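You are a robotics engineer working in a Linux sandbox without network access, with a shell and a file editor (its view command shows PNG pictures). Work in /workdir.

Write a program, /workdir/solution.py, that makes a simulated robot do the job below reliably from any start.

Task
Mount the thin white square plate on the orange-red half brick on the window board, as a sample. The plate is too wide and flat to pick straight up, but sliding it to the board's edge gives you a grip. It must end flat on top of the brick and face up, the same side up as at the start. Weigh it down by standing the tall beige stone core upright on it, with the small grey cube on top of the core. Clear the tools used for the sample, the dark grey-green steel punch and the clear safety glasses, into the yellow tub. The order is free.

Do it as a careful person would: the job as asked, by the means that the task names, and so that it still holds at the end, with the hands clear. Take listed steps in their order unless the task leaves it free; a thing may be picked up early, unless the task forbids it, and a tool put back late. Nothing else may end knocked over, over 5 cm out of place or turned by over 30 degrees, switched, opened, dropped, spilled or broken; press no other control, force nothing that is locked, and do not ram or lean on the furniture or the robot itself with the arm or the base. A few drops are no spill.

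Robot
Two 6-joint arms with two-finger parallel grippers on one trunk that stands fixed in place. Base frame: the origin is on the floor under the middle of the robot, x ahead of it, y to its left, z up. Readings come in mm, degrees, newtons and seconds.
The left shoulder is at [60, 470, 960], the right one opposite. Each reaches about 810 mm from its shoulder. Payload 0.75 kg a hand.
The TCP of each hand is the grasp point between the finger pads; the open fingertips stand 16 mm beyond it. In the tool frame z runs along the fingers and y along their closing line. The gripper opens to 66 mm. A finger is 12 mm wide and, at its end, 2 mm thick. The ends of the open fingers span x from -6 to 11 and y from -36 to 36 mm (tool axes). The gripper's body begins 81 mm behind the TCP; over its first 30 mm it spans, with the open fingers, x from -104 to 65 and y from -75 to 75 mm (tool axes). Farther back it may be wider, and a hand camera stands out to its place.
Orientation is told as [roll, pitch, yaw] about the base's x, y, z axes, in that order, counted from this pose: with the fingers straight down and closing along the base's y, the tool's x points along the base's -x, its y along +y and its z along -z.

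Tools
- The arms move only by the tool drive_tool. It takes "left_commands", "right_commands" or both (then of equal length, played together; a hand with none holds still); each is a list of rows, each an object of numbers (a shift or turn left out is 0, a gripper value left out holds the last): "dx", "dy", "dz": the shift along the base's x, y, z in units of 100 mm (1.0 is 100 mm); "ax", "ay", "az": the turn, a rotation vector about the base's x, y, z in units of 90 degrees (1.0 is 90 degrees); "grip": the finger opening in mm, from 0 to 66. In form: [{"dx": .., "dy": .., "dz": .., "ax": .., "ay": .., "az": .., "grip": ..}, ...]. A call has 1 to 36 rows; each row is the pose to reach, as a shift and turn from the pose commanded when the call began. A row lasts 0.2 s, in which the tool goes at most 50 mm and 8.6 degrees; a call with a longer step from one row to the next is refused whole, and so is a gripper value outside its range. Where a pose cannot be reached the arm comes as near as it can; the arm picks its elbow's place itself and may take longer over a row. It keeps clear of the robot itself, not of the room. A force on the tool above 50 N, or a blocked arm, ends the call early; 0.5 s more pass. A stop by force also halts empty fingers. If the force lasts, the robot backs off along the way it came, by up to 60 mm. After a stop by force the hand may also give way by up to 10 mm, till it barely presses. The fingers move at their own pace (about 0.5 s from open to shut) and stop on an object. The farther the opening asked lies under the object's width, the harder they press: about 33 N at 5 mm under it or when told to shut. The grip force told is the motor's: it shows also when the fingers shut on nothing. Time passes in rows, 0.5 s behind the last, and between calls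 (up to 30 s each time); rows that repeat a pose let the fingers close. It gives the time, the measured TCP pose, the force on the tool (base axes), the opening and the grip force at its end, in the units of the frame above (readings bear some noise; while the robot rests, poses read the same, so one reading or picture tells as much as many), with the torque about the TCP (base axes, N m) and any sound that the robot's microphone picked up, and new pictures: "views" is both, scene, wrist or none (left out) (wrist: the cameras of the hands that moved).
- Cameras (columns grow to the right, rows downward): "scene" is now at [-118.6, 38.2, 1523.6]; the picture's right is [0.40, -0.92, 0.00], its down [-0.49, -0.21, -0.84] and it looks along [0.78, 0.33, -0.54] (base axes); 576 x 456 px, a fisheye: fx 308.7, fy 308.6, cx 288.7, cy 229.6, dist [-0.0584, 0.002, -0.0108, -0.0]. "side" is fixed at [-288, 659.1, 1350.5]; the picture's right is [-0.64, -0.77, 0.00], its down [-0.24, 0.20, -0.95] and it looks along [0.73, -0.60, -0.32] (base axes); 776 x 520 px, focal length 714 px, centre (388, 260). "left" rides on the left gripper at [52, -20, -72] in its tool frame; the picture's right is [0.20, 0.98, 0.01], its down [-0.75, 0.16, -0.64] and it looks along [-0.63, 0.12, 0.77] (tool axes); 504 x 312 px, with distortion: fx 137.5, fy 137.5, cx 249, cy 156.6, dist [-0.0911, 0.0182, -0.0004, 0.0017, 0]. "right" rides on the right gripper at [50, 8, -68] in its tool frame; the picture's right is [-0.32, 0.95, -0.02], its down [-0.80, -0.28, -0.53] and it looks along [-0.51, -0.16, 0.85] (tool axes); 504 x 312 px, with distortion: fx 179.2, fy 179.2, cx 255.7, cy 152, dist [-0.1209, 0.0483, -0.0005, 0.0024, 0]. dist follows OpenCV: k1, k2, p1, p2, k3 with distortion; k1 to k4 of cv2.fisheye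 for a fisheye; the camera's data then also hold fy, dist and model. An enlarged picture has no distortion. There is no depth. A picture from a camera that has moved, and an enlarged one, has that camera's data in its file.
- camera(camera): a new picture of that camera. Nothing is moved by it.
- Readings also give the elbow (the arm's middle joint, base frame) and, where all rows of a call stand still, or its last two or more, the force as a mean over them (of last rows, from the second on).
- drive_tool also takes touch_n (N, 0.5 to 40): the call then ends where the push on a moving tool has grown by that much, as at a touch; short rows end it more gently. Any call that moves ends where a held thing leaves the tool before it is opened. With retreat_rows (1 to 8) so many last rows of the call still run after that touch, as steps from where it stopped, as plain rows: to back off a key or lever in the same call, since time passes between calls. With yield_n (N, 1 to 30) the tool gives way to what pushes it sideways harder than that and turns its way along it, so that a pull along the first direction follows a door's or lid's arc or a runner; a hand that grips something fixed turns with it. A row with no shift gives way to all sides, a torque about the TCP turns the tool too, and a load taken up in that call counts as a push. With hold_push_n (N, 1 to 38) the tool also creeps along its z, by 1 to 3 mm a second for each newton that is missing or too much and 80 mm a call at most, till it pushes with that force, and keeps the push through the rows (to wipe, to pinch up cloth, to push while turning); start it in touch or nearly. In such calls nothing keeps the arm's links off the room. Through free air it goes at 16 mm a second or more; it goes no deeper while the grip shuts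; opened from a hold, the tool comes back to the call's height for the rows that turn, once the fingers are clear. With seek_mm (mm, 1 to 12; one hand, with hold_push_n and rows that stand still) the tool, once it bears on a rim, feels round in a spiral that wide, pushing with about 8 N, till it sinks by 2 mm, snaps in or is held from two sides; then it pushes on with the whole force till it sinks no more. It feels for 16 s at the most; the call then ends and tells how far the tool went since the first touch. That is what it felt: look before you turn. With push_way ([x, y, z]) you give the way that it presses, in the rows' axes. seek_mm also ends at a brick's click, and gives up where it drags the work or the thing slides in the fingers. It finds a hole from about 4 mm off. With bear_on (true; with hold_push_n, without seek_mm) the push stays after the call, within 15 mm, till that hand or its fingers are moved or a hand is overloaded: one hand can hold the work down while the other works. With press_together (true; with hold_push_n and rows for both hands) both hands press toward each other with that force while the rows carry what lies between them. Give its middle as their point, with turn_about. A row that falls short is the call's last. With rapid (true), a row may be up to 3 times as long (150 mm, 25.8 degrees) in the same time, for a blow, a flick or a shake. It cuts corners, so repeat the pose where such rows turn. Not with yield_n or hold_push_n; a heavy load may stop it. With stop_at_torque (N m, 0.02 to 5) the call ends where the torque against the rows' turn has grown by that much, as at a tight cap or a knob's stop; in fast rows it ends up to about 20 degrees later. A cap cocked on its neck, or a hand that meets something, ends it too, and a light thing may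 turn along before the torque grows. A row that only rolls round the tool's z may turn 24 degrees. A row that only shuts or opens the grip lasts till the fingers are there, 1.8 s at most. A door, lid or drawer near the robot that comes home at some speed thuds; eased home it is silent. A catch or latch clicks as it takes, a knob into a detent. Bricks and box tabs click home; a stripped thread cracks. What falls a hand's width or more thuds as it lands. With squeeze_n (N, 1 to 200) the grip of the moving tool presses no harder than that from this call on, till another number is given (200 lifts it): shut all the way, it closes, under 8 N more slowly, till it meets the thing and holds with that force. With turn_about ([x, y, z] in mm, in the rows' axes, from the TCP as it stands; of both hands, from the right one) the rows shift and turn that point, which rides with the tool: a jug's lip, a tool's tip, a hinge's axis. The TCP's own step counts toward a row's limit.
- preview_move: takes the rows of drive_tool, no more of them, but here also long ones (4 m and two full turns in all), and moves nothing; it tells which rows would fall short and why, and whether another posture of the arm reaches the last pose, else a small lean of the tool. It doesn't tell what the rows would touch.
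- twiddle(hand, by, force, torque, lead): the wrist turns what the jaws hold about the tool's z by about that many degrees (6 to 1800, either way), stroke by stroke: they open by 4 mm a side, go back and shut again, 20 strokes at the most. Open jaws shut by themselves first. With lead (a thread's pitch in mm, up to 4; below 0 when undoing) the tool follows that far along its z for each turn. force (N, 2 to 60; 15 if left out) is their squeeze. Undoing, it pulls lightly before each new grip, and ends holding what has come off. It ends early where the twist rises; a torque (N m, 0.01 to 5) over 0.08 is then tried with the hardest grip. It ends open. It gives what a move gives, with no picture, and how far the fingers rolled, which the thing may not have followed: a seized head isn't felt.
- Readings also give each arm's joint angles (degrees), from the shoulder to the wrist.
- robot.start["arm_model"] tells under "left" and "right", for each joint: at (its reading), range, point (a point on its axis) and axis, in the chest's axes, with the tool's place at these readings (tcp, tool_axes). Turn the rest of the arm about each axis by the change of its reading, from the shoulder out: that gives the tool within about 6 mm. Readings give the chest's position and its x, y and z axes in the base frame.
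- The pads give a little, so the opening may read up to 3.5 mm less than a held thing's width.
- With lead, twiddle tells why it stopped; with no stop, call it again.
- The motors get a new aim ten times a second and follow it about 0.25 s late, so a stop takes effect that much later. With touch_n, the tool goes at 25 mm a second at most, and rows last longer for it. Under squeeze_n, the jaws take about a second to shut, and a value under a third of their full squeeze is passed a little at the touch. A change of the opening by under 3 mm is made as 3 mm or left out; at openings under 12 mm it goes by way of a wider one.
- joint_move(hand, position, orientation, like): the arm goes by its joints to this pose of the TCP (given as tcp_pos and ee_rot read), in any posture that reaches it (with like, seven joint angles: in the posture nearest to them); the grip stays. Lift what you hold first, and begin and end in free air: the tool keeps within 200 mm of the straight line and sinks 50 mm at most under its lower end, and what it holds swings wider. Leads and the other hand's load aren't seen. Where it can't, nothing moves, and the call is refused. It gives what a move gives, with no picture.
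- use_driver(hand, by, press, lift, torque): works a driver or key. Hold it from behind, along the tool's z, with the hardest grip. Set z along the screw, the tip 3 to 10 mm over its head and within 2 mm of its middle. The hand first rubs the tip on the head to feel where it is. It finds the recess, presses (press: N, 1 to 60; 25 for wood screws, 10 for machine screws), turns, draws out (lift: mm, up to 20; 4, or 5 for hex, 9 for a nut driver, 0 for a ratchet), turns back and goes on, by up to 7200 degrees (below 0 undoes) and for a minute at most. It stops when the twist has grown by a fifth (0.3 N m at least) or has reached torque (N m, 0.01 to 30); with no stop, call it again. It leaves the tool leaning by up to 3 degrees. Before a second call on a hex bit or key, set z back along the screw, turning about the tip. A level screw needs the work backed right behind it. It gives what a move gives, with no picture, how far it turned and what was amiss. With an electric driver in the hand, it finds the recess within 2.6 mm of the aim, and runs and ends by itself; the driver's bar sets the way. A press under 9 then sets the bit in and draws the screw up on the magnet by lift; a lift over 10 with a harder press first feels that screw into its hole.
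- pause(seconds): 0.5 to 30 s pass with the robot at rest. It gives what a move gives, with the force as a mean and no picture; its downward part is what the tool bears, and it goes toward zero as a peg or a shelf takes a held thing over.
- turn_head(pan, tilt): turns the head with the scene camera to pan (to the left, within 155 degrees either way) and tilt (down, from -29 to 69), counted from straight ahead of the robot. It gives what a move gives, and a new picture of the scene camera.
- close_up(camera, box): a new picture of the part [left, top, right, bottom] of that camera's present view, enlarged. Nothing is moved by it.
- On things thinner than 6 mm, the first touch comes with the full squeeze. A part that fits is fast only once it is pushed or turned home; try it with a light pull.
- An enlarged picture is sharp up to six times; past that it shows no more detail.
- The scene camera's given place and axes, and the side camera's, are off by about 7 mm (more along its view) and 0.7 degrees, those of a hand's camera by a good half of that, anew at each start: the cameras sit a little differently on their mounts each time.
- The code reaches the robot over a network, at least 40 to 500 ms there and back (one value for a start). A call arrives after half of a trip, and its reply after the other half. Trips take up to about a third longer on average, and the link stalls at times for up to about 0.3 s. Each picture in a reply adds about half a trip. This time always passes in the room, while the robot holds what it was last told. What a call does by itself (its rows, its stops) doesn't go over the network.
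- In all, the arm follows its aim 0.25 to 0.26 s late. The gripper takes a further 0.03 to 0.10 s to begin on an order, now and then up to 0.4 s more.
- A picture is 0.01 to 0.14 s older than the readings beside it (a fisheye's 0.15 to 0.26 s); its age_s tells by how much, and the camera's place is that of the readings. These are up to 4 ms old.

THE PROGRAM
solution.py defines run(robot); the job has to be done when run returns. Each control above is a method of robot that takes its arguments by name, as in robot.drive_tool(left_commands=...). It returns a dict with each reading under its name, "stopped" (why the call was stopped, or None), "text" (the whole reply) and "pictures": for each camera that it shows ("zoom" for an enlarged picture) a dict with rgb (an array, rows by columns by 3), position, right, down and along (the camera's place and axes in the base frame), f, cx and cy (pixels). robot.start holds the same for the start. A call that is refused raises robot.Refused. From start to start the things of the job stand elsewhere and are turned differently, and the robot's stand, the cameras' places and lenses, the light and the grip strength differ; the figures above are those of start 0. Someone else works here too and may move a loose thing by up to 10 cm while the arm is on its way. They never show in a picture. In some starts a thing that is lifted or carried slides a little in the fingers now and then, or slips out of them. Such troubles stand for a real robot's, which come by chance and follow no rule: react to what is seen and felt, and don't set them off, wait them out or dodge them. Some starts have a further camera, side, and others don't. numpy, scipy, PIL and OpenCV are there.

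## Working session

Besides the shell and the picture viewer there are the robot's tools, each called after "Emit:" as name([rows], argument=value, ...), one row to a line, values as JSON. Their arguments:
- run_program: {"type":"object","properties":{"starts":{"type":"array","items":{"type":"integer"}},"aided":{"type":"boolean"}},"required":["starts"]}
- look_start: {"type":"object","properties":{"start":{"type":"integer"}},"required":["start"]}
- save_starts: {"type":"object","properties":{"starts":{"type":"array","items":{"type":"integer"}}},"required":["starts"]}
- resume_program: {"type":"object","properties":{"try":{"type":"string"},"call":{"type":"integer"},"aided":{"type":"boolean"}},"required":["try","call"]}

Start 0 reads:
t: 0.0
left_tcp_pos: [274.6, 224.4, 1178.1]
left_ee_rot: [0.5, 0.5, -0.1]
left_contact_force: [-0.4, -0.1, -1.0]
left_moment: [-0.04, 0.01, -0.03]
left_gripper_width: 66.0
left_grip_force: 0.0
left_joint angles: [48.8, -1.5, 0.0, 68.7, 0.1, 113.5, 48.7]
left_elbow: [93.8, 431.1, 1261.0]
right_tcp_pos: [300.0, -470.3, 1157.5]
right_ee_rot: [-0.1, 0.4, 0.2]
right_contact_force: [0.3, 0.0, 0.3]
right_moment: [0.0, 0.0, 0.01]
right_gripper_width: 66.0
right_grip_force: 0.0
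right_joint angles: [0.0, -19.3, 0.0, 91.0, -0.1, 108.9, -0.2]
right_elbow: [17.2, -470.1, 1263.1]
chest position: [-0.0, -0.1, 960.0]
chest axes: [[1.0, 0.0, 0.0], [0.0, 1.0, 0.0], [0.0, 0.0, 1.0]]
head pan, tilt: [23.4, 32.4]
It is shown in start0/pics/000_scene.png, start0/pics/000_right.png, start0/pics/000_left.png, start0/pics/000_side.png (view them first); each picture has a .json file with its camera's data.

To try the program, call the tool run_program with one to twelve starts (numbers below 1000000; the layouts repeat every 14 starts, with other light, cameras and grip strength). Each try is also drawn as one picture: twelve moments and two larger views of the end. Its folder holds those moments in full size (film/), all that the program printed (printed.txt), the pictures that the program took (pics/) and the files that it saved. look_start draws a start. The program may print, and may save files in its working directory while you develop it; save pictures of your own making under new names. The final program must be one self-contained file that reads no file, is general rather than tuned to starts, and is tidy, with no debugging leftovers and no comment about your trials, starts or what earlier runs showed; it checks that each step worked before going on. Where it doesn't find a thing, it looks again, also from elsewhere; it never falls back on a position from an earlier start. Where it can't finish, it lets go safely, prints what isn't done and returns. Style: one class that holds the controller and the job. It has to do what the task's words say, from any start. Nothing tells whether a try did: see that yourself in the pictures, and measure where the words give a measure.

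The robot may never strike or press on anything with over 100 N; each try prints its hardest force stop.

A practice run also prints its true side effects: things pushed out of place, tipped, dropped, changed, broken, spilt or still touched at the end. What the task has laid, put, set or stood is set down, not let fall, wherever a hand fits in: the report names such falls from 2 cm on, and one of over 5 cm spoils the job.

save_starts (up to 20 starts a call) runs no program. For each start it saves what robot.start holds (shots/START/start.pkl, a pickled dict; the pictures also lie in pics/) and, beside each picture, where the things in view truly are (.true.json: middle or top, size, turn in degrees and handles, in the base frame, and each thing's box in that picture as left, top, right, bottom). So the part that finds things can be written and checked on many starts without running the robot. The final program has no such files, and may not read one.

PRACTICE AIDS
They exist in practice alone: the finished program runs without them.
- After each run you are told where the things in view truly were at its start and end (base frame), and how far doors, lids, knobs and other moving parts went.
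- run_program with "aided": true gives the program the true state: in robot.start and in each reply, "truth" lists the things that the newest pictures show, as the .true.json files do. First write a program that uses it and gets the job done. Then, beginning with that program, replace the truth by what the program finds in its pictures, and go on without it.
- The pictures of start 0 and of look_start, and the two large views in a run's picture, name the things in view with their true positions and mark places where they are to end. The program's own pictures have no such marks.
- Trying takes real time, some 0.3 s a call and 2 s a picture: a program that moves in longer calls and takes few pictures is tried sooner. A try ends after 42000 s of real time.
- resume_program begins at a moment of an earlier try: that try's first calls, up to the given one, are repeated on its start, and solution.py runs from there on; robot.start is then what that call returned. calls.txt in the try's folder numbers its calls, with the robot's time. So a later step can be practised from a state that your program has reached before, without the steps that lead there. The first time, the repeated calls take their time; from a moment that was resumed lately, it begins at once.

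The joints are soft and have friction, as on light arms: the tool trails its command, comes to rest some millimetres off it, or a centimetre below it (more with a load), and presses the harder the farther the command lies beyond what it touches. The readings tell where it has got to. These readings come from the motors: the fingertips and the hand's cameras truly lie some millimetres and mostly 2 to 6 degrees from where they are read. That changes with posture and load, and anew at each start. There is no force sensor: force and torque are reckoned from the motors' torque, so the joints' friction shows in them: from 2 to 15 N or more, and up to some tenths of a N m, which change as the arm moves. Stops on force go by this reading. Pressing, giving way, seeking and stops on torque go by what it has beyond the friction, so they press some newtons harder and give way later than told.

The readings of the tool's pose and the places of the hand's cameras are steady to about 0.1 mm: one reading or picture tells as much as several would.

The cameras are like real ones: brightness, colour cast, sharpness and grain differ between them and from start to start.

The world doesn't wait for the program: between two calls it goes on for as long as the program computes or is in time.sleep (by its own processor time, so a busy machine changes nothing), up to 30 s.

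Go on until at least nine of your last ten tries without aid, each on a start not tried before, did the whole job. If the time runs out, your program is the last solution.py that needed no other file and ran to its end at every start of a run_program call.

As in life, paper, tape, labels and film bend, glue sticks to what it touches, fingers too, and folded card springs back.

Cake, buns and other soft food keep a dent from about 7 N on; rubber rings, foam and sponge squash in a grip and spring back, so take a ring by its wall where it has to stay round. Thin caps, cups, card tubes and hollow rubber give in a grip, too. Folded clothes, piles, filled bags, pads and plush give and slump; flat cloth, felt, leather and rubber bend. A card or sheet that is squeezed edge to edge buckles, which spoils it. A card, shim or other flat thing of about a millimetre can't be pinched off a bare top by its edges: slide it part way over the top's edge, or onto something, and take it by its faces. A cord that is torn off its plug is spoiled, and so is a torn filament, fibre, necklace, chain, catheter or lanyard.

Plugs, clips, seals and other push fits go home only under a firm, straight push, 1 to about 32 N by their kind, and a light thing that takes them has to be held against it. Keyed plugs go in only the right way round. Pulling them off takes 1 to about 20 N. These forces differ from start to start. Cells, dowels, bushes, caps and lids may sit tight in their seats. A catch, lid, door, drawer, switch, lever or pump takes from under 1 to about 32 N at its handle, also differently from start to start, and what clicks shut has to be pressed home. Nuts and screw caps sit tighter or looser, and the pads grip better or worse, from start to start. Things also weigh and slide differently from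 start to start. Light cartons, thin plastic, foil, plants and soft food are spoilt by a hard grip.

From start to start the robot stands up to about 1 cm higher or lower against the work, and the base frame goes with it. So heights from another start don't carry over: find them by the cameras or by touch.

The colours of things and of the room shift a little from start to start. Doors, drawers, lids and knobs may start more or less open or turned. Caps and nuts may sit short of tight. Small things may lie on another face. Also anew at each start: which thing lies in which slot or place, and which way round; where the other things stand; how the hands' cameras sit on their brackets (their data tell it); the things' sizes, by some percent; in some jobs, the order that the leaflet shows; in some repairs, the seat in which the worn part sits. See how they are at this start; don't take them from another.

```bash
cd /workdir; ls -laR . | head -50; cat start0/pics/*.json; nproc; free -g; python3 -c "import cv2, scipy, numpy; print(cv2.__version__, scipy.__version__, numpy.__version__)"; pip list 2>/dev/null
```

```text
.:
total 16
drwxr-xr-x  4 agent agent 4096 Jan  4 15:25 .
drwxr-xr-x 22 root  root  4096 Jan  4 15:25 ..
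drwxr-xr-x  2 agent agent 4096 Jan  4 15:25 pics
drwxr-xr-x  3 agent agent 4096 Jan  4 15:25 start0

./pics:
total 8
drwxr-xr-x 2 agent agent 4096 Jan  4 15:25 .
drwxr-xr-x 4 agent agent 4096 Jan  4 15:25 ..

./start0:
total 12
drwxr-xr-x 3 agent agent 4096 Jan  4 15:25 .
drwxr-xr-x 4 agent agent 4096 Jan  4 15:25 ..
drwxr-xr-x 2 agent agent 4096 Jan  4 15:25 pics

./start0/pics:
total 1404
drwxr-xr-x 2 agent agent   4096 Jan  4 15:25 .
drwxr-xr-x 3 agent agent   4096 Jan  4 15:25 ..
-rw-r--r-- 1 agent agent    271 Jan  1  1970 000_left.json
-rw-r--r-- 1 agent agent 213310 Jan  1  1970 000_left.png
-rw-r--r-- 1 agent agent    276 Jan  1  1970 000_right.json
-rw-r--r-- 1 agent agent 237548 Jan  1  1970 000_right.png
-rw-r--r-- 1 agent agent    270 Jan  1  1970 000_scene.json
-rw-r--r-- 1 agent agent 400970 Jan  1  1970 000_scene.png
-rw-r--r-- 1 agent agent    196 Jan  1  1970 000_side.json
-rw-r--r-- 1 agent agent 555632 Jan  1  1970 000_side.png
{"position": [222.6, 202.6, 1249.9], "right": [-0.2, 0.9798, 0.0025], "down": [0.7575, 0.153, 0.6345], "along": [0.6214, 0.1288, -0.7728], "f": 137.5, "cx": 249.0, "cy": 156.6, "fy": 137.5, "dist": [-0.0911, 0.0182, -0.0004, 0.0017, 0], "model": "radial", "age_s": 0.036}{"position": [250.8, -461.6, 1224.7], "right": [0.3202, 0.9473, 0.012], "down": [0.8029, -0.2781, 0.5273], "along": [0.5028, -0.1592, -0.8496], "f": 179.2, "cx": 255.7, "cy": 152.0, "fy": 179.2, "dist": [-0.1209, 0.0483, -0.0005, 0.0024, 0], "model": "radial", "age_s": 0.024}{"position": [-118.6, 38.2, 1523.6], "right": [0.3964, -0.9181, 0.0], "down": [-0.4914, -0.2122, -0.8447], "along": [0.7755, 0.3348, -0.5352], "f": 308.7, "cx": 288.7, "cy": 229.6, "fy": 308.6, "dist": [-0.0584, 0.002, -0.0108, -0.0], "model": "fisheye", "age_s": 0.194}{"position": [-288.0, 659.1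, 1350.5], "right": [-0.6369, -0.771, 0.0], "down": [-0.2445, 0.2019, -0.9484], "along": [0.7312, -0.604, -0.3171], "f": 714.3, "cx": 388.0, "cy": 260.0, "age_s": 0.074}2
               total        used        free      shared  buff/cache   available
Mem:               3           0           3           0           0           3
Swap:              0           0           0
4.12.0 1.16.1 2.3.5
```

View /workdir/start0/pics/000_scene.png

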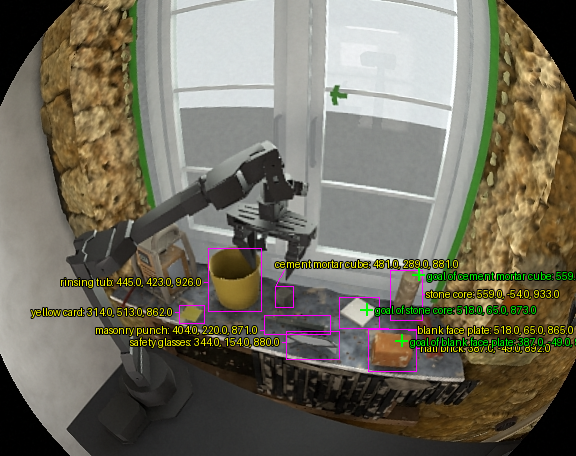

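View /workdir/start0/pics/000_right.png

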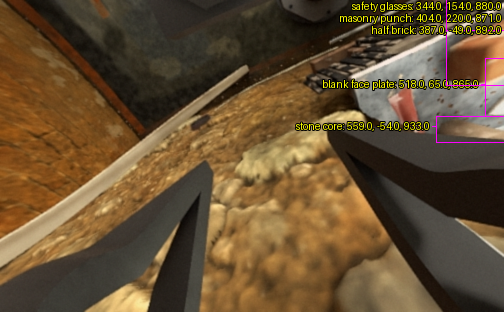

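View /workdir/start0/pics/000_left.png

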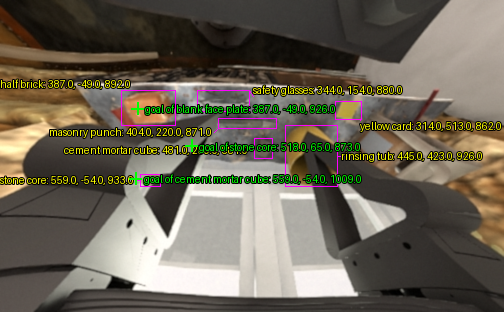

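View /workdir/start0/pics/000_side.png

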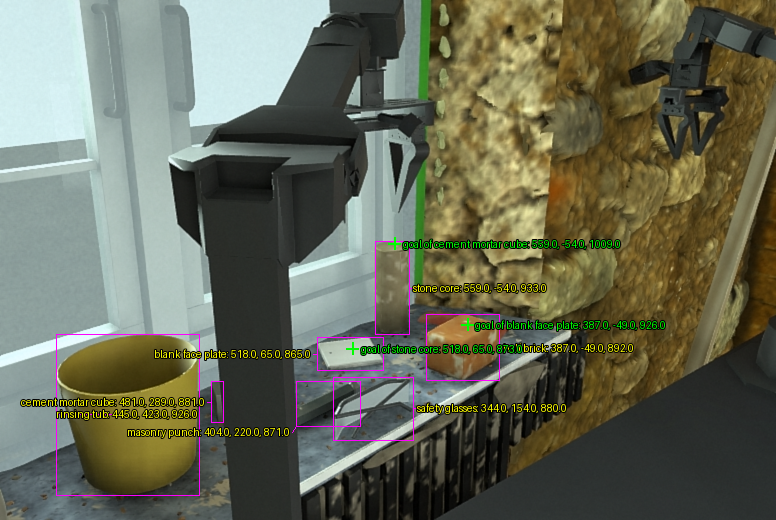

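Emit:
save_starts(starts=[0,1,2,3,4,5,6,7,8,9,10,11,12,13,14,15,16,17,18,19])

```text
shots/0: start.pkl, pics/000_scene.true.json, pics/000_right.true.json, pics/000_left.true.json, pics/000_side.true.json
shots/1: start.pkl, pics/000_scene.true.json, pics/000_right.true.json, pics/000_left.true.json, pics/000_side.true.json
shots/2: start.pkl, pics/000_scene.true.json, pics/000_right.true.json, pics/000_left.true.json, pics/000_side.true.json
shots/3: start.pkl, pics/000_scene.true.json, pics/000_right.true.json, pics/000_left.true.json, pics/000_side.true.json
shots/4: start.pkl, pics/000_scene.true.json, pics/000_right.true.json, pics/000_left.true.json, pics/000_side.true.json
shots/5: start.pkl, pics/000_scene.true.json, pics/000_right.true.json, pics/000_left.true.json, pics/000_side.true.json
shots/6: start.pkl, pics/000_scene.true.json, pics/000_right.true.json, pics/000_left.true.json, pics/000_side.true.json
shots/7: start.pkl, pics/000_scene.true.json, pics/000_right.true.json, pics/000_left.true.json, pics/000_side.true.json
shots/8: start.pkl, pics/000_scene.true.json, pics/000_right.true.json, pics/000_left.true.json, pics/000_side.true.json
shots/9: start.pkl, pics/000_scene.true.json, pics/000_right.true.json, pics/000_left.true.json, pics/000_side.true.json
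shots/10: start.pkl, pics/000_scene.true.json, pics/000_right.true.json, pics/000_left.true.json, pics/000_side.true.json
shots/11: start.pkl, pics/000_scene.true.json, pics/000_right.true.json, pics/000_left.true.json, pics/000_side.true.json
shots/12: start.pkl, pics/000_scene.true.json, pics/000_right.true.json, pics/000_left.true.json, pics/000_side.true.json
shots/13: start.pkl, pics/000_scene.true.json, pics/000_right.true.json, pics/000_left.true.json, pics/000_side.true.json
shots/14: start.pkl, pics/000_scene.true.json, pics/000_right.true.json, pics/000_left.true.json, pics/000_side.true.json
shots/15: start.pkl, pics/000_scene.true.json, pics/000_right.true.json, pics/000_left.true.json, pics/000_side.true.json
shots/16: start.pkl, pics/000_scene.true.json, pics/000_right.true.json, pics/000_left.true.json, pics/000_side.true.json
shots/17: start.pkl, pics/000_scene.true.json, pics/000_right.true.json, pics/000_left.true.json, pics/000_side.true.json
shots/18: start.pkl, pics/000_scene.true.json, pics/000_right.true.json, pics/000_left.true.json, pics/000_side.true.json
shots/19: start.pkl, pics/000_scene.true.json, pics/000_right.true.json, pics/000_left.true.json, pics/000_side.true.json
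```

```bash
cd /workdir; ls -R shots/0; cat shots/0/pics/000_scene.true.json; echo; python3 -c "
import pickle
d=pickle.load(open('shots/0/start.pkl','rb'))
for k,v in d.items():
    if k=='pictures':
        for c,p in v.items(): print(c,{a:(b if a!='rgb' else b.shape) for a,b in p.items()})
    else: print(k,':',v)
"
```

```text
shots/0:
pics
start.pkl

shots/0/pics:
000_left.json
000_left.png
000_left.true.json
000_right.json
000_right.png
000_right.true.json
000_scene.json
000_scene.png
000_scene.true.json
000_side.json
000_side.png
000_side.true.json
{"time_s": 0.0, "things": [{"name": "safety glasses", "centre": [344.0, 154.0, 880.0], "size": [132.0, 37.0, 38.0], "yaw": 96.0, "tilt": 0, "foot_top_z": [861.0, 899.0], "box": [286, 331, 339, 359]}, {"name": "rinsing tub", "centre": [445.0, 423.0, 926.0], "size": [150.0, 146.0, 130.0], "yaw": 28.0, "tilt": 0, "foot_top_z": [861.0, 991.0], "box": [208, 248, 261, 311]}, {"name": "masonry punch", "centre": [404.0, 220.0, 871.0], "size": [182.0, 24.0, 21.0], "yaw": -83.0, "tilt": 0, "foot_top_z": [861.0, 882.0], "box": [264, 315, 330, 334]}, {"name": "blank face plate", "centre": [518.0, 65.0, 865.0], "size": [86.0, 86.0, 9.0], "yaw": -113.0, "tilt": 0, "foot_top_z": [861.0, 870.0], "box": [339, 297, 379, 328]}, {"name": "half brick", "centre": [387.0, -49.0, 892.0], "size": [70.0, 100.0, 62.0], "yaw": 11.0, "tilt": 0, "foot_top_z": [861.0, 923.0], "box": [368, 329, 416, 371]}, {"name": "stone core", "centre": [559.0, -54.0, 933.0], "size": [56.0, 56.0, 145.0], "yaw": 47.0, "tilt": 0, "foot_top_z": [861.0, 1006.0], "box": [390, 270, 422, 320]}, {"name": "cement mortar cube", "centre": [481.0, 289.0, 881.0], "size": [40.0, 40.0, 40.0], "yaw": 73.0, "tilt": 0, "foot_top_z": [861.0, 901.0], "box": [275, 286, 293, 307]}, {"name":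 "yellow card", "centre": [314.0, 513.0, 862.0], "corners": [[342.0, 489.0, 861.0], [336.0, 543.0, 861.0], [286.0, 537.0, 861.0], [293.0, 483.0, 861.0]], "top_z": 862.0, "own_corners": [[286.0, 537.0, 861.0], [293.0, 483.0, 861.0], [342.0, 489.0, 861.0], [336.0, 543.0, 861.0]], "lies_open": 1.0, "box": [179, 305, 204, 323]}]}
stopped : None
text : t: 0.0
left_tcp_pos: [274.6, 224.4, 1178.1]
left_ee_rot: [0.5, 0.5, -0.1]
left_contact_force: [-0.4, -0.1, -1.0]
left_moment: [-0.04, 0.01, -0.03]
left_gripper_width: 66.0
left_grip_force: 0.0
left_joint angles: [48.8, -1.5, 0.0, 68.7, 0.1, 113.5, 48.7]
left_elbow: [93.8, 431.1, 1261.0]
right_tcp_pos: [300.0, -470.3, 1157.5]
right_ee_rot: [-0.1, 0.4, 0.2]
right_contact_force: [0.3, 0.0, 0.3]
right_moment: [0.0, 0.0, 0.01]
right_gripper_width: 66.0
right_grip_force: 0.0
right_joint angles: [0.0, -19.3, 0.0, 91.0, -0.1, 108.9, -0.2]
right_elbow: [17.2, -470.1, 1263.1]
chest position: [-0.0, -0.1, 960.0]
chest axes: [[1.0, 0.0, 0.0], [0.0, 1.0, 0.0], [0.0, 0.0, 1.0]]
head pan, tilt: [23.4, 32.4]
t : 0.0
left_tcp_pos : [274.6, 224.4, 1178.1]
left_ee_rot : [0.5, 0.5, -0.1]
left_contact_force : [-0.4, -0.1, -1.0]
left_moment : [-0.04, 0.01, -0.03]
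left_gripper_width : 66.0
left_grip_force : 0.0
left_joint angles : [48.8, -1.5, 0.0, 68.7, 0.1, 113.5, 48.7]
left_elbow : [93.8, 431.1, 1261.0]
right_tcp_pos : [300.0, -470.3, 1157.5]
right_ee_rot : [-0.1, 0.4, 0.2]
right_contact_force : [0.3, 0.0, 0.3]
right_moment : [0.0, 0.0, 0.01]
right_gripper_width : 66.0
right_grip_force : 0.0
right_joint angles : [0.0, -19.3, 0.0, 91.0, -0.1, 108.9, -0.2]
right_elbow : [17.2, -470.1, 1263.1]
chest position : [-0.0, -0.1, 960.0]
chest axes : [[1.0, 0.0, 0.0], [0.0, 1.0, 0.0], [0.0, 0.0, 1.0]]
head pan, tilt : [23.4, 32.4]
scene {'position': array([-118.6,   38.2, 1523.6]), 'right': array([ 0.3964, -0.9181,  0.    ]), 'down': array([-0.4914, -0.2122, -0.8447]), 'along': array([ 0.7755,  0.3348, -0.5352]), 'f': 308.7, 'cx': 288.7, 'cy': 229.6, 'fy': 308.6, 'dist': array([-0.0584,  0.002 , -0.0108, -0.    ]), 'model': 'fisheye', 'age_s': 0.194, 'rgb': (456, 576, 3)}
right {'position': array([ 250.8, -461.6, 1224.7]), 'right': array([0.3202, 0.9473, 0.012 ]), 'down': array([ 0.8029, -0.2781,  0.5273]), 'along': array([ 0.5028, -0.1592, -0.8496]), 'f': 179.2, 'cx': 255.7, 'cy': 152.0, 'fy': 179.2, 'dist': array([-0.1209,  0.0483, -0.0005,  0.0024,  0.    ]), 'model': 'radial', 'age_s': 0.024, 'rgb': (312, 504, 3)}
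left {'position': array([ 222.6,  202.6, 1249.9]), 'right': array([-0.2   ,  0.9798,  0.0025]), 'down': array([0.7575, 0.153 , 0.6345]), 'along': array([ 0.6214,  0.1288, -0.7728]), 'f': 137.5, 'cx': 249.0, 'cy': 156.6, 'fy': 137.5, 'dist': array([-0.0911,  0.0182, -0.0004,  0.0017,  0.    ]), 'model': 'radial', 'age_s': 0.036, 'rgb': (312, 504, 3)}
side {'position': array([-288. ,  659.1, 1350.5]), 'right': array([-0.6369, -0.771 ,  0.    ]), 'down': array([-0.2445,  0.2019, -0.9484]), 'along': array([ 0.7312, -0.604 , -0.3171]), 'f': 714.3, 'cx': 388.0, 'cy': 260.0, 'age_s': 0.074, 'rgb': (520, 776, 3)}
arm_model : {'left': {'at': [48.83, -1.48, 0.0, 68.7, 0.09, 113.46, 48.73], 'range': [[-175.0, 175.0], [-104.0, 70.0], [0.0, 0.0], [2.0, 178.0], [-175.0, 175.0], [-105.0, 126.0], [-175.0, 175.0]], 'point': [[60.0, 470.0, -48.1], [60.0, 470.0, 0.0], [60.0, 470.0, 0.0], [94.1, 431.0, 301.4], [215.5, 292.2, 378.9], [276.1, 222.8, 417.6], [275.2, 223.6, 312.9]], 'axis': [[0.0, 0.0, -1.0], [0.7528, 0.6582, 0.0], [0.0, 0.0, 0.0], [0.7528, 0.6582, 0.0], [-0.6069, 0.6941, -0.3873], [0.7532, 0.6578, -0.0014], [0.0088, -0.0079, 0.9999]], 'slides': [False, False, False, False, False, False, False], 'tcp': [274.5, 224.4, 217.9], 'tool_axes': [[-1.0, 0.0016, 0.008], [0.0017, 1.0, 0.0079], [-0.008, 0.0079, -0.9999]]}, 'right': {'at': [0.02, -19.34, 0.0, 90.98, -0.13, 108.85, -0.23], 'range': [[-175.0, 175.0], [-104.0, 70.0], [0.0, 0.0], [2.0, 178.0], [-175.0, 175.0], [-105.0, 126.0], [-175.0, 175.0]], 'point': [[60.0, -470.0, -48.1], [60.0, -470.0, 0.0], [60.0, -470.0, 0.0], [16.8, -470.0, 302.8], [206.7, -469.9, 365.8], [301.6, -469.9, 397.3], [300.7, -470.1, 292.5]], 'axis': [[0.0, 0.0, 1.0], [-0.0004, 1.0, 0.0], [0.0, 0.0, 0.0], [-0.0004, 1.0, 0.0], [0.9491, 0.0004, 0.315], [0.0003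, 1.0, -0.0022], [-0.0086, -0.0022, -1.0]], 'slides': [False, False, False, False, False, False, False], 'tcp': [299.9, -470.3, 197.5], 'tool_axes': [[-1.0, -0.0029, 0.0078], [-0.0029, 1.0, -0.0022], [-0.0078, -0.0022, -1.0]]}}
```

```bash
cd /workdir; cat > summ.py <<'E'
import pickle,json,sys,glob,numpy as np
for s in map(int,sys.argv[1:]):
    d=pickle.load(open(f'shots/{s}/start.pkl','rb'))
    print('=== start',s,'L',d['left_tcp_pos'],d['left_ee_rot'],'R',d['right_tcp_pos'],'head',d['head pan, tilt'],list(d['pictures']), d['pictures']['scene']['position'])
    th={}
    for f in glob.glob(f'shots/{s}/pics/*.true.json'):
        for t in json.load(open(f))['things']: th[t['name']]=t
    for n in sorted(th):
        t=th[n]; print('   ',n.ljust(20),t['centre'],t.get('size'),t.get('yaw'),t.get('tilt'),t.get('foot_top_z'))
E
python3 summ.py $(seq 0 19)
```

```text
=== start 0 L [274.6, 224.4, 1178.1] [0.5, 0.5, -0.1] R [300.0, -470.3, 1157.5] head [23.4, 32.4] ['scene', 'right', 'left', 'side'] [-118.6   38.2 1523.6]
    blank face plate     [518.0, 65.0, 865.0] [86.0, 86.0, 9.0] -113.0 0 [861.0, 870.0]
    cement mortar cube   [481.0, 289.0, 881.0] [40.0, 40.0, 40.0] 73.0 0 [861.0, 901.0]
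    half brick           [387.0, -49.0, 892.0] [70.0, 100.0, 62.0] 11.0 0 [861.0, 923.0]
    masonry punch        [404.0, 220.0, 871.0] [182.0, 24.0, 21.0] -83.0 0 [861.0, 882.0]
    rinsing tub          [445.0, 423.0, 926.0] [150.0, 146.0, 130.0] 28.0 0 [861.0, 991.0]
    safety glasses       [344.0, 154.0, 880.0] [132.0, 37.0, 38.0] 96.0 0 [861.0, 899.0]
    stone core           [559.0, -54.0, 933.0] [56.0, 56.0, 145.0] 47.0 0 [861.0, 1006.0]
    yellow card          [314.0, 513.0, 862.0] None None None None
=== start 1 L [259.1, 131.6, 1182.1] [0.6, 0.3, 0.0] R [270.7, -105.2, 1181.0] head [-2.0, 26.4] ['scene', 'right', 'left', 'side'] [-108.    -3.4 1533.8]
    blank face plate     [405.0, 6.0, 870.0] [86.0, 86.0, 9.0] 151.0 0 [865.0, 875.0]
    cement mortar cube   [557.0, 64.0, 885.0] [40.0, 40.0, 40.0] -24.0 0 [865.0, 905.0]
    half brick           [401.0, -122.0, 896.0] [70.0, 100.0, 62.0] -1.0 0 [865.0, 927.0]
    masonry punch        [452.0, 172.0, 876.0] [182.0, 24.0, 21.0] -92.0 0 [865.0, 886.0]
    rinsing tub          [529.0, 323.0, 930.0] [150.0, 146.0, 130.0] -107.0 0 [865.0, 996.0]
    safety glasses       [396.0, 186.0, 884.0] [132.0, 37.0, 38.0] 80.0 0 [865.0, 903.0]
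    scrap of red barrier tape [494.0, -219.0, 871.0] None None None None
    stone core           [521.0, -89.0, 938.0] [56.0, 56.0, 145.0] -143.0 0 [865.0, 1010.0]
=== start 2 L [260.9, 127.0, 1173.5] [0.6, 0.4, 0.0] R [269.3, -109.2, 1173.2] head [27.2, 52.2] ['scene', 'right', 'left', 'side'] [-136.    36.6 1492.8]
    blank face plate     [489.0, -25.0, 862.0] [86.0, 86.0, 9.0] -85.0 0 [857.0, 866.0]
    cement mortar cube   [554.0, 79.0, 877.0] [40.0, 40.0, 40.0] 101.0 0 [857.0, 897.0]
    half brick           [368.0, -117.0, 888.0] [70.0, 100.0, 62.0] 167.0 0 [857.0, 919.0]
    masonry punch        [428.0, 149.0, 867.0] [182.0, 24.0, 21.0] -112.0 0 [857.0, 878.0]
    rinsing tub          [515.0, 309.0, 922.0] [150.0, 146.0, 130.0] -99.0 0 [857.0, 987.0]
    safety glasses       [384.0, 218.0, 876.0] [132.0, 37.0, 38.0] -112.0 0 [857.0, 895.0]
    scrap of red barrier tape [446.0, -229.0, 863.0] None None None None
    stone core           [475.0, -135.0, 929.0] [56.0, 56.0, 145.0] -166.0 0 [857.0, 1002.0]
=== start 3 L [254.9, 139.1, 1190.2] [0.7, 0.4, 0.0] R [226.2, -641.2, 1156.0] head [14.2, 50.8] ['scene', 'right', 'left', 'side'] [-128.1   19.9 1494.8]
    blank face plate     [327.0, 18.0, 878.0] [86.0, 86.0, 9.0] -112.0 0 [874.0, 883.0]
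    cement mortar cube   [483.0, 123.0, 894.0] [40.0, 40.0, 40.0] 103.0 0 [874.0, 914.0]
    half brick           [294.0, -121.0, 905.0] [70.0, 100.0, 62.0] 82.0 0 [874.0, 936.0]
    long batten          [182.0, -1026.0, 987.0] [2170.0, 38.0, 27.0] -92.0 64 [9.0, 1964.0]
    masonry punch        [371.0, 212.0, 884.0] [182.0, 24.0, 21.0] 87.0 0 [874.0, 895.0]
    rinsing tub          [406.0, 395.0, 939.0] [150.0, 146.0, 130.0] 3.0 0 [874.0, 1004.0]
    safety glasses       [314.0, 172.0, 893.0] [132.0, 37.0, 38.0] 91.0 0 [874.0, 912.0]
    stone core           [448.0, -110.0, 946.0] [56.0, 56.0, 145.0] 95.0 0 [874.0, 1019.0]
=== start 4 L [256.9, 136.2, 1189.8] [0.6, 0.3, 0.0] R [227.9, -641.7, 1157.1] head [8.5, 34.4] ['scene', 'right', 'left', 'side'] [-112.9   14.  1520.1]
    blank face plate     [457.0, 22.0, 877.0] [86.0, 86.0, 9.0] 90.0 0 [873.0, 882.0]
    cement mortar cube   [561.0, 205.0, 893.0] [40.0, 40.0, 40.0] -90.0 0 [873.0, 913.0]
    half brick           [387.0, -102.0, 904.0] [70.0, 100.0, 62.0] -87.0 0 [873.0, 935.0]
    long batten          [272.0, -1017.0, 985.0] [2170.0, 38.0, 27.0] -92.0 64 [8.0, 1963.0]
    masonry punch        [466.0, 181.0, 883.0] [182.0, 24.0, 21.0] -71.0 0 [873.0, 893.0]
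    rinsing tub          [518.0, 343.0, 938.0] [150.0, 146.0, 130.0] -98.0 0 [873.0, 1003.0]
    safety glasses       [393.0, 236.0, 892.0] [132.0, 37.0, 38.0] 96.0 0 [873.0, 911.0]
    stone core           [505.0, -76.0, 945.0] [56.0, 56.0, 145.0] 25.0 0 [873.0, 1018.0]
=== start 5 L [267.7, 112.8, 1186.6] [0.5, 0.2, 0.0] R [227.7, -641.9, 1156.9] head [23.0, 49.2] ['scene', 'right', 'left', 'side'] [-130.5   32.5 1497. ]
    blank face plate     [411.0, -14.0, 875.0] [86.0, 86.0, 9.0] -158.0 0 [870.0, 880.0]
    cement mortar cube   [430.0, 83.0, 890.0] [40.0, 40.0, 40.0] -95.0 0 [870.0, 910.0]
    front window right casement [591.0, -7.0, 1452.0] None None None None
    half brick           [327.0, -129.0, 901.0] [70.0, 100.0, 62.0] -177.0 0 [870.0, 932.0]
    masonry punch        [349.0, 145.0, 881.0] [182.0, 24.0, 21.0] -91.0 0 [870.0, 891.0]
    rinsing tub          [403.0, 314.0, 936.0] [150.0, 146.0, 130.0] -96.0 0 [870.0, 1001.0]
    safety glasses       [285.0, 139.0, 889.0] [132.0, 37.0, 38.0] -90.0 0 [870.0, 908.0]
    stone core           [416.0, -133.0, 943.0] [56.0, 56.0, 145.0] -8.0 0 [870.0, 1015.0]
=== start 6 L [276.8, 222.1, 1182.8] [0.4, 0.3, 0.0] R [227.7, -641.7, 1157.9] head [18.1, 48.2] ['scene', 'right', 'left', 'side'] [-127.1   26.2 1498.5]
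    blank face plate     [365.0, 51.0, 870.0] [86.0, 86.0, 9.0] 76.0 0 [865.0, 874.0]
    cement mortar cube   [473.0, 127.0, 885.0] [40.0, 40.0, 40.0] -126.0 0 [865.0, 905.0]
    front window right casement [595.0, 64.0, 1447.0] None None None None
    half brick           [350.0, -81.0, 896.0] [70.0, 100.0, 62.0] -55.0 0 [865.0, 927.0]
    long batten          [302.0, -1007.0, 978.0] [2170.0, 38.0, 27.0] -85.0 64 [0.0, 1956.0]
    masonry punch        [370.0, 221.0, 875.0] [182.0, 24.0, 21.0] -82.0 0 [865.0, 886.0]
    rinsing tub          [402.0, 402.0, 930.0] [150.0, 146.0, 130.0] 82.0 0 [865.0, 995.0]
    safety glasses       [286.0, 203.0, 884.0] [132.0, 37.0, 38.0] -87.0 0 [865.0, 903.0]
    stone core           [477.0, -25.0, 938.0] [56.0, 56.0, 145.0] -134.0 0 [865.0, 1010.0]
    yellow card          [260.0, 501.0, 866.0] None None None None
=== start 7 L [268.2, 231.6, 1190.0] [0.4, 0.5, -0.1] R [292.6, -411.7, 1156.1] head [9.7, 45.6] ['scene', 'right', 'left', 'side'] [-121.7   14.5 1502.3]
    blank face plate     [481.0, 97.0, 878.0] [86.0, 86.0, 9.0] 76.0 0 [873.0, 882.0]
    cement mortar cube   [528.0, 245.0, 893.0] [40.0, 40.0, 40.0] 173.0 0 [873.0, 913.0]
    half brick           [342.0, -30.0, 904.0] [70.0, 100.0, 62.0] -2.0 0 [873.0, 935.0]
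    masonry punch        [413.0, 261.0, 883.0] [182.0, 24.0, 21.0] -90.0 0 [873.0, 894.0]
    rinsing tub          [472.0, 443.0, 938.0] [150.0, 146.0, 130.0] -93.0 0 [873.0, 1003.0]
    safety glasses       [343.0, 227.0, 892.0] [132.0, 37.0, 38.0] 74.0 0 [873.0, 911.0]
    scrap of red barrier tape [434.0, -128.0, 879.0] None None None None
    stone core           [482.0, 6.0, 945.0] [56.0, 56.0, 145.0] 104.0 0 [873.0, 1018.0]
=== start 8 L [279.6, 312.1, 1175.5] [0.3, 0.3, 0.0] R [226.2, -640.5, 1156.1] head [31.2, 33.7] ['scene', 'right', 'left', 'side'] [-125.3   49.5 1521.2]
    blank face plate     [383.0, 144.0, 862.0] [86.0, 86.0, 9.0] -90.0 0 [858.0, 867.0]
    cement mortar cube   [516.0, 210.0, 878.0] [40.0, 40.0, 40.0] -92.0 0 [858.0, 898.0]
    half brick           [315.0, 29.0, 889.0] [70.0, 100.0, 62.0] -3.0 0 [858.0, 920.0]
    long batten          [182.0, -881.0, 971.0] [2170.0, 38.0, 27.0] -93.0 64 [-7.0, 1948.0]
    masonry punch        [395.0, 318.0, 868.0] [182.0, 24.0, 21.0] -68.0 0 [858.0, 879.0]
    rinsing tub          [451.0, 496.0, 923.0] [150.0, 146.0, 130.0] -92.0 0 [858.0, 988.0]
    safety glasses       [312.0, 450.0, 877.0] [132.0, 37.0, 38.0] 97.0 0 [858.0, 896.0]
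    stone core           [401.0, 9.0, 930.0] [56.0, 56.0, 145.0] 16.0 0 [858.0, 1003.0]
    yellow card          [346.0, 618.0, 859.0] None None None None
=== start 9 L [287.1, 208.6, 1185.7] [0.5, 0.4, 0.0] R [300.4, -469.8, 1157.1] head [16.6, 41.7] ['scene', 'right', 'left', 'side'] [-120.8   25.7 1508.4]
    blank face plate     [432.0, 59.0, 873.0] [86.0, 86.0, 9.0] 109.0 0 [868.0, 878.0]
    cement mortar cube   [530.0, 188.0, 888.0] [40.0, 40.0, 40.0] 104.0 0 [868.0, 908.0]
    half brick           [426.0, -73.0, 899.0] [70.0, 100.0, 62.0] 6.0 0 [868.0, 930.0]
    masonry punch        [451.0, 244.0, 879.0] [182.0, 24.0, 21.0] -94.0 0 [868.0, 889.0]
    rinsing tub          [466.0, 430.0, 934.0] [150.0, 146.0, 130.0] 19.0 0 [868.0, 999.0]
    safety glasses       [390.0, 250.0, 887.0] [132.0, 37.0, 38.0] -81.0 0 [868.0, 906.0]
    stone core           [558.0, 11.0, 941.0] [56.0, 56.0, 145.0] 61.0 0 [868.0, 1013.0]
    yellow card          [363.0, 514.0, 869.0] None None None None
=== start 10 L [265.6, 118.0, 1176.0] [0.6, 0.3, -0.1] R [226.9, -642.2, 1156.6] head [21.3, 57.8] ['scene', 'right', 'left', 'side'] [-138.6   26.7 1485.2]
    blank face plate     [331.0, -41.0, 864.0] [86.0, 86.0, 9.0] 158.0 0 [859.0, 868.0]
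    cement mortar cube   [507.0, 134.0, 879.0] [40.0, 40.0, 40.0] -159.0 0 [859.0, 899.0]
    half brick           [339.0, -148.0, 890.0] [70.0, 100.0, 62.0] 87.0 0 [859.0, 921.0]
    masonry punch        [414.0, 131.0, 869.0] [182.0, 24.0, 21.0] -84.0 0 [859.0, 880.0]
    rinsing tub          [466.0, 304.0, 924.0] [150.0, 146.0, 130.0] -167.0 0 [859.0, 989.0]
    safety glasses       [352.0, 98.0, 878.0] [132.0, 37.0, 38.0] -90.0 0 [859.0, 897.0]
    stone core           [456.0, -32.0, 931.0] [56.0, 56.0, 145.0] 6.0 0 [859.0, 1004.0]
    yellow card          [351.0, 434.0, 860.0] None None None None
=== start 11 L [295.9, 195.9, 1178.6] [0.5, 0.4, 0.0] R [271.8, -103.9, 1178.3] head [10.5, 43.4] ['scene', 'right', 'left', 'side'] [-119.9   16.1 1505.7]
    blank face plate     [526.0, -28.0, 866.0] [86.0, 86.0, 9.0] 109.0 0 [862.0, 871.0]
    cement mortar cube   [550.0, 83.0, 882.0] [40.0, 40.0, 40.0] 172.0 0 [862.0, 902.0]
    half brick           [391.0, -89.0, 893.0] [70.0, 100.0, 62.0] -110.0 0 [862.0, 924.0]
    masonry punch        [471.0, 137.0, 872.0] [182.0, 24.0, 21.0] 84.0 0 [862.0, 882.0]
    rinsing tub          [507.0, 363.0, 927.0] [150.0, 146.0, 130.0] -88.0 0 [862.0, 992.0]
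    safety glasses       [387.0, 214.0, 881.0] [132.0, 37.0, 38.0] -96.0 0 [862.0, 900.0]
    scrap of red barrier tape [464.0, -214.0, 867.0] None None None None
    stone core           [549.0, -125.0, 934.0] [56.0, 56.0, 145.0] -117.0 0 [862.0, 1007.0]
    yellow card          [419.0, 476.0, 863.0] None None None None
=== start 12 L [272.1, 102.6, 1178.1] [0.7, 0.4, 0.0] R [292.6, -411.7, 1156.0] head [26.4, 52.6] ['scene', 'right', 'left', 'side'] [-135.8   35.3 1492.2]
    blank face plate     [492.0, -38.0, 867.0] [86.0, 86.0, 9.0] -10.0 0 [862.0, 871.0]
    cement mortar cube   [505.0, 189.0, 882.0] [40.0, 40.0, 40.0] 150.0 0 [862.0, 902.0]
    half brick           [401.0, -154.0, 893.0] [70.0, 100.0, 62.0] 75.0 0 [862.0, 924.0]
    masonry punch        [432.0, 142.0, 873.0] [182.0, 24.0, 21.0] -81.0 0 [862.0, 883.0]
    rinsing tub          [507.0, 348.0, 927.0] [150.0, 146.0, 130.0] -109.0 0 [862.0, 993.0]
    safety glasses       [364.0, 93.0, 881.0] [132.0, 37.0, 38.0] 96.0 0 [862.0, 900.0]
    scrap of red barrier tape [434.0, -249.0, 868.0] None None None None
    stone core           [517.0, -176.0, 935.0] [56.0, 56.0, 145.0] 109.0 0 [862.0, 1007.0]
=== start 13 L [274.6, 224.4, 1187.0] [0.5, 0.4, -0.1] R [300.2, -470.1, 1157.4] head [18.8, 48.3] ['scene', 'right', 'left', 'side'] [-127.6   27.  1498.2]
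    blank face plate     [476.0, 84.0, 874.0] [86.0, 86.0, 9.0] -138.0 0 [870.0, 879.0]
    cement mortar cube   [473.0, 234.0, 890.0] [40.0, 40.0, 40.0] 119.0 0 [870.0, 910.0]
    half brick           [390.0, -51.0, 901.0] [70.0, 100.0, 62.0] -84.0 0 [870.0, 932.0]
    masonry punch        [412.0, 207.0, 880.0] [182.0, 24.0, 21.0] -90.0 0 [870.0, 890.0]
    rinsing tub          [402.0, 403.0, 935.0] [150.0, 146.0, 130.0] -94.0 0 [870.0, 1000.0]
    safety glasses       [353.0, 160.0, 889.0] [132.0, 37.0, 38.0] 91.0 0 [870.0, 908.0]
    scrap of red barrier tape [469.0, -161.0, 875.0] None None None None
    stone core           [543.0, -18.0, 942.0] [56.0, 56.0, 145.0] 0.0 0 [870.0, 1015.0]
    yellow card          [301.0, 510.0, 871.0] None None None None
=== start 14 L [294.9, 197.3, 1177.5] [0.4, 0.4, -0.1] R [300.2, -470.3, 1157.6] head [13.0, 27.6] ['scene', 'right', 'left', 'side'] [-111.    22.2 1531.7]
    blank face plate     [518.0, 65.0, 865.0] [86.0, 86.0, 9.0] -113.0 0 [861.0, 870.0]
    cement mortar cube   [481.0, 289.0, 881.0] [40.0, 40.0, 40.0] 73.0 0 [861.0, 901.0]
    half brick           [387.0, -49.0, 892.0] [70.0, 100.0, 62.0] 11.0 0 [861.0, 923.0]
    masonry punch        [404.0, 220.0, 871.0] [182.0, 24.0, 21.0] -83.0 0 [861.0, 882.0]
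    rinsing tub          [445.0, 423.0, 926.0] [150.0, 146.0, 130.0] 28.0 0 [861.0, 991.0]
    safety glasses       [344.0, 154.0, 880.0] [132.0, 37.0, 38.0] 96.0 0 [861.0, 899.0]
    stone core           [559.0, -54.0, 933.0] [56.0, 56.0, 145.0] 47.0 0 [861.0, 1006.0]
    yellow card          [314.0, 513.0, 862.0] None None None None
=== start 15 L [264.6, 120.3, 1182.2] [0.6, 0.4, 0.0] R [292.8, -411.8, 1157.6] head [24.9, 36.6] ['scene', 'right', 'left', 'side'] [-122.    39.4 1516.6]
    blank face plate     [405.0, 6.0, 870.0] [86.0, 86.0, 9.0] 151.0 0 [865.0, 875.0]
    cement mortar cube   [557.0, 64.0, 885.0] [40.0, 40.0, 40.0] -24.0 0 [865.0, 905.0]
    half brick           [401.0, -122.0, 896.0] [70.0, 100.0, 62.0] -1.0 0 [865.0, 927.0]
    masonry punch        [452.0, 172.0, 876.0] [182.0, 24.0, 21.0] -92.0 0 [865.0, 886.0]
    rinsing tub          [529.0, 323.0, 930.0] [150.0, 146.0, 130.0] -107.0 0 [865.0, 996.0]
    safety glasses       [396.0, 186.0, 884.0] [132.0, 37.0, 38.0] 80.0 0 [865.0, 903.0]
    scrap of red barrier tape [494.0, -219.0, 871.0] None None None None
    stone core           [521.0, -89.0, 938.0] [56.0, 56.0, 145.0] -143.0 0 [865.0, 1010.0]
=== start 16 L [306.1, 179.0, 1174.2] [0.4, 0.4, 0.0] R [272.2, -100.9, 1173.4] head [-5.4, 47.1] ['scene', 'right', 'left', 'side'] [-122.2   -8.  1500.2]
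    blank face plate     [489.0, -25.0, 862.0] [86.0, 86.0, 9.0] -85.0 0 [857.0, 866.0]
    cement mortar cube   [554.0, 79.0, 877.0] [40.0, 40.0, 40.0] 101.0 0 [857.0, 897.0]
    half brick           [368.0, -117.0, 888.0] [70.0, 100.0, 62.0] 167.0 0 [857.0, 919.0]
    masonry punch        [428.0, 149.0, 867.0] [182.0, 24.0, 21.0] -112.0 0 [857.0, 878.0]
    rinsing tub          [515.0, 309.0, 922.0] [150.0, 146.0, 130.0] -99.0 0 [857.0, 987.0]
    safety glasses       [384.0, 218.0, 876.0] [132.0, 37.0, 38.0] -112.0 0 [857.0, 895.0]
    scrap of red barrier tape [446.0, -229.0, 863.0] None None None None
    stone core           [475.0, -135.0, 929.0] [56.0, 56.0, 145.0] -166.0 0 [857.0, 1002.0]
    yellow card          [408.0, 461.0, 858.0] None None None None
=== start 17 L [250.1, 147.3, 1190.7] [0.7, 0.3, 0.0] R [226.0, -640.9, 1156.1] head [-4.5, 68.6] ['scene', 'right', 'left', 'side'] [-148.1   -4.6 1472.7]
    blank face plate     [327.0, 18.0, 878.0] [86.0, 86.0, 9.0] -112.0 0 [874.0, 883.0]
    cement mortar cube   [483.0, 123.0, 894.0] [40.0, 40.0, 40.0] 103.0 0 [874.0, 914.0]
    half brick           [294.0, -121.0, 905.0] [70.0, 100.0, 62.0] 82.0 0 [874.0, 936.0]
    long batten          [182.0, -1026.0, 987.0] [2170.0, 38.0, 27.0] -92.0 64 [9.0, 1964.0]
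    masonry punch        [371.0, 212.0, 884.0] [182.0, 24.0, 21.0] 87.0 0 [874.0, 895.0]
    rinsing tub          [406.0, 395.0, 939.0] [150.0, 146.0, 130.0] 3.0 0 [874.0, 1004.0]
    safety glasses       [314.0, 172.0, 893.0] [132.0, 37.0, 38.0] 91.0 0 [874.0, 912.0]
    stone core           [448.0, -110.0, 946.0] [56.0, 56.0, 145.0] 95.0 0 [874.0, 1019.0]
=== start 18 L [277.5, 221.3, 1190.3] [0.5, 0.3, 0.0] R [228.0, -641.8, 1157.2] head [-5.6, 29.2] ['scene', 'right', 'left', 'side'] [-109.6   -9.6 1529. ]
    blank face plate     [457.0, 22.0, 877.0] [86.0, 86.0, 9.0] 90.0 0 [873.0, 882.0]
    cement mortar cube   [561.0, 205.0, 893.0] [40.0, 40.0, 40.0] -90.0 0 [873.0, 913.0]
    half brick           [387.0, -102.0, 904.0] [70.0, 100.0, 62.0] -87.0 0 [873.0, 935.0]
    long batten          [272.0, -1017.0, 985.0] [2170.0, 38.0, 27.0] -92.0 64 [8.0, 1963.0]
    masonry punch        [466.0, 181.0, 883.0] [182.0, 24.0, 21.0] -71.0 0 [873.0, 893.0]
    rinsing tub          [518.0, 343.0, 938.0] [150.0, 146.0, 130.0] -98.0 0 [873.0, 1003.0]
    safety glasses       [393.0, 236.0, 892.0] [132.0, 37.0, 38.0] 96.0 0 [873.0, 911.0]
    stone core           [505.0, -76.0, 945.0] [56.0, 56.0, 145.0] 25.0 0 [873.0, 1018.0]
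    yellow card          [402.0, 485.0, 874.0] None None None None
=== start 19 L [304.5, 182.7, 1187.7] [0.4, 0.3, -0.1] R [228.0, -641.6, 1156.8] head [-0.5, 52.3] ['scene', 'right', 'left', 'side'] [-1.2730e+02 -7.0000e-01  1.4926e+03]
    blank face plate     [411.0, -14.0, 875.0] [86.0, 86.0, 9.0] -158.0 0 [870.0, 880.0]
    cement mortar cube   [430.0, 83.0, 890.0] [40.0, 40.0, 40.0] -95.0 0 [870.0, 910.0]
    front window right casement [591.0, -7.0, 1452.0] None None None None
    half brick           [327.0, -129.0, 901.0] [70.0, 100.0, 62.0] -177.0 0 [870.0, 932.0]
    laser level head     [356.0, 579.0, 1025.0] None None None None
    masonry punch        [349.0, 145.0, 881.0] [182.0, 24.0, 21.0] -91.0 0 [870.0, 891.0]
    rinsing tub          [403.0, 314.0, 936.0] [150.0, 146.0, 130.0] -96.0 0 [870.0, 1001.0]
    safety glasses       [285.0, 139.0, 889.0] [132.0, 37.0, 38.0] -90.0 0 [870.0, 908.0]
    stone core           [416.0, -133.0, 943.0] [56.0, 56.0, 145.0] -8.0 0 [870.0, 1015.0]
    yellow card          [272.0, 441.0, 871.0] None None None None
```

```bash
cd /workdir; mkdir -p v; cat > mont.py <<'E'
import sys,cv2,numpy as np
def mont(ims,cols,out,scale=1.0):
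    ims=[cv2.imread(i) if isinstance(i,str) else i for i in ims]
    ims=[cv2.resize(i,None,fx=scale,fy=scale,interpolation=cv2.INTER_CUBIC if scale>1 else cv2.INTER_AREA) for i in ims]
    h=max(i.shape[0] for i in ims); w=max(i.shape[1] for i in ims)
    rows=(len(ims)+cols-1)//cols
    M=np.zeros((rows*h,cols*w,3),np.uint8)
    for k,i in enumerate(ims):
        if i.ndim==2: i=cv2.cvtColor(i,cv2.COLOR_GRAY2BGR)
        M[k//cols*h:k//cols*h+i.shape[0],k%cols*w:k%cols*w+i.shape[1]]=i
    cv2.imwrite(out,M)
if __name__=='__main__':
    mont(sys.argv[4:],int(sys.argv[2]),sys.argv[1],float(sys.argv[3]))
E
python3 mont.py v/a.png 3 1 shots/{0,1,2,3,4,5,6,7,8}/pics/000_scene.png;python3 mont.py v/b.png 3 1 shots/{9,10,11,12,13,14,15,16,17}/pics/000_scene.png
```

```text
(no output)
```

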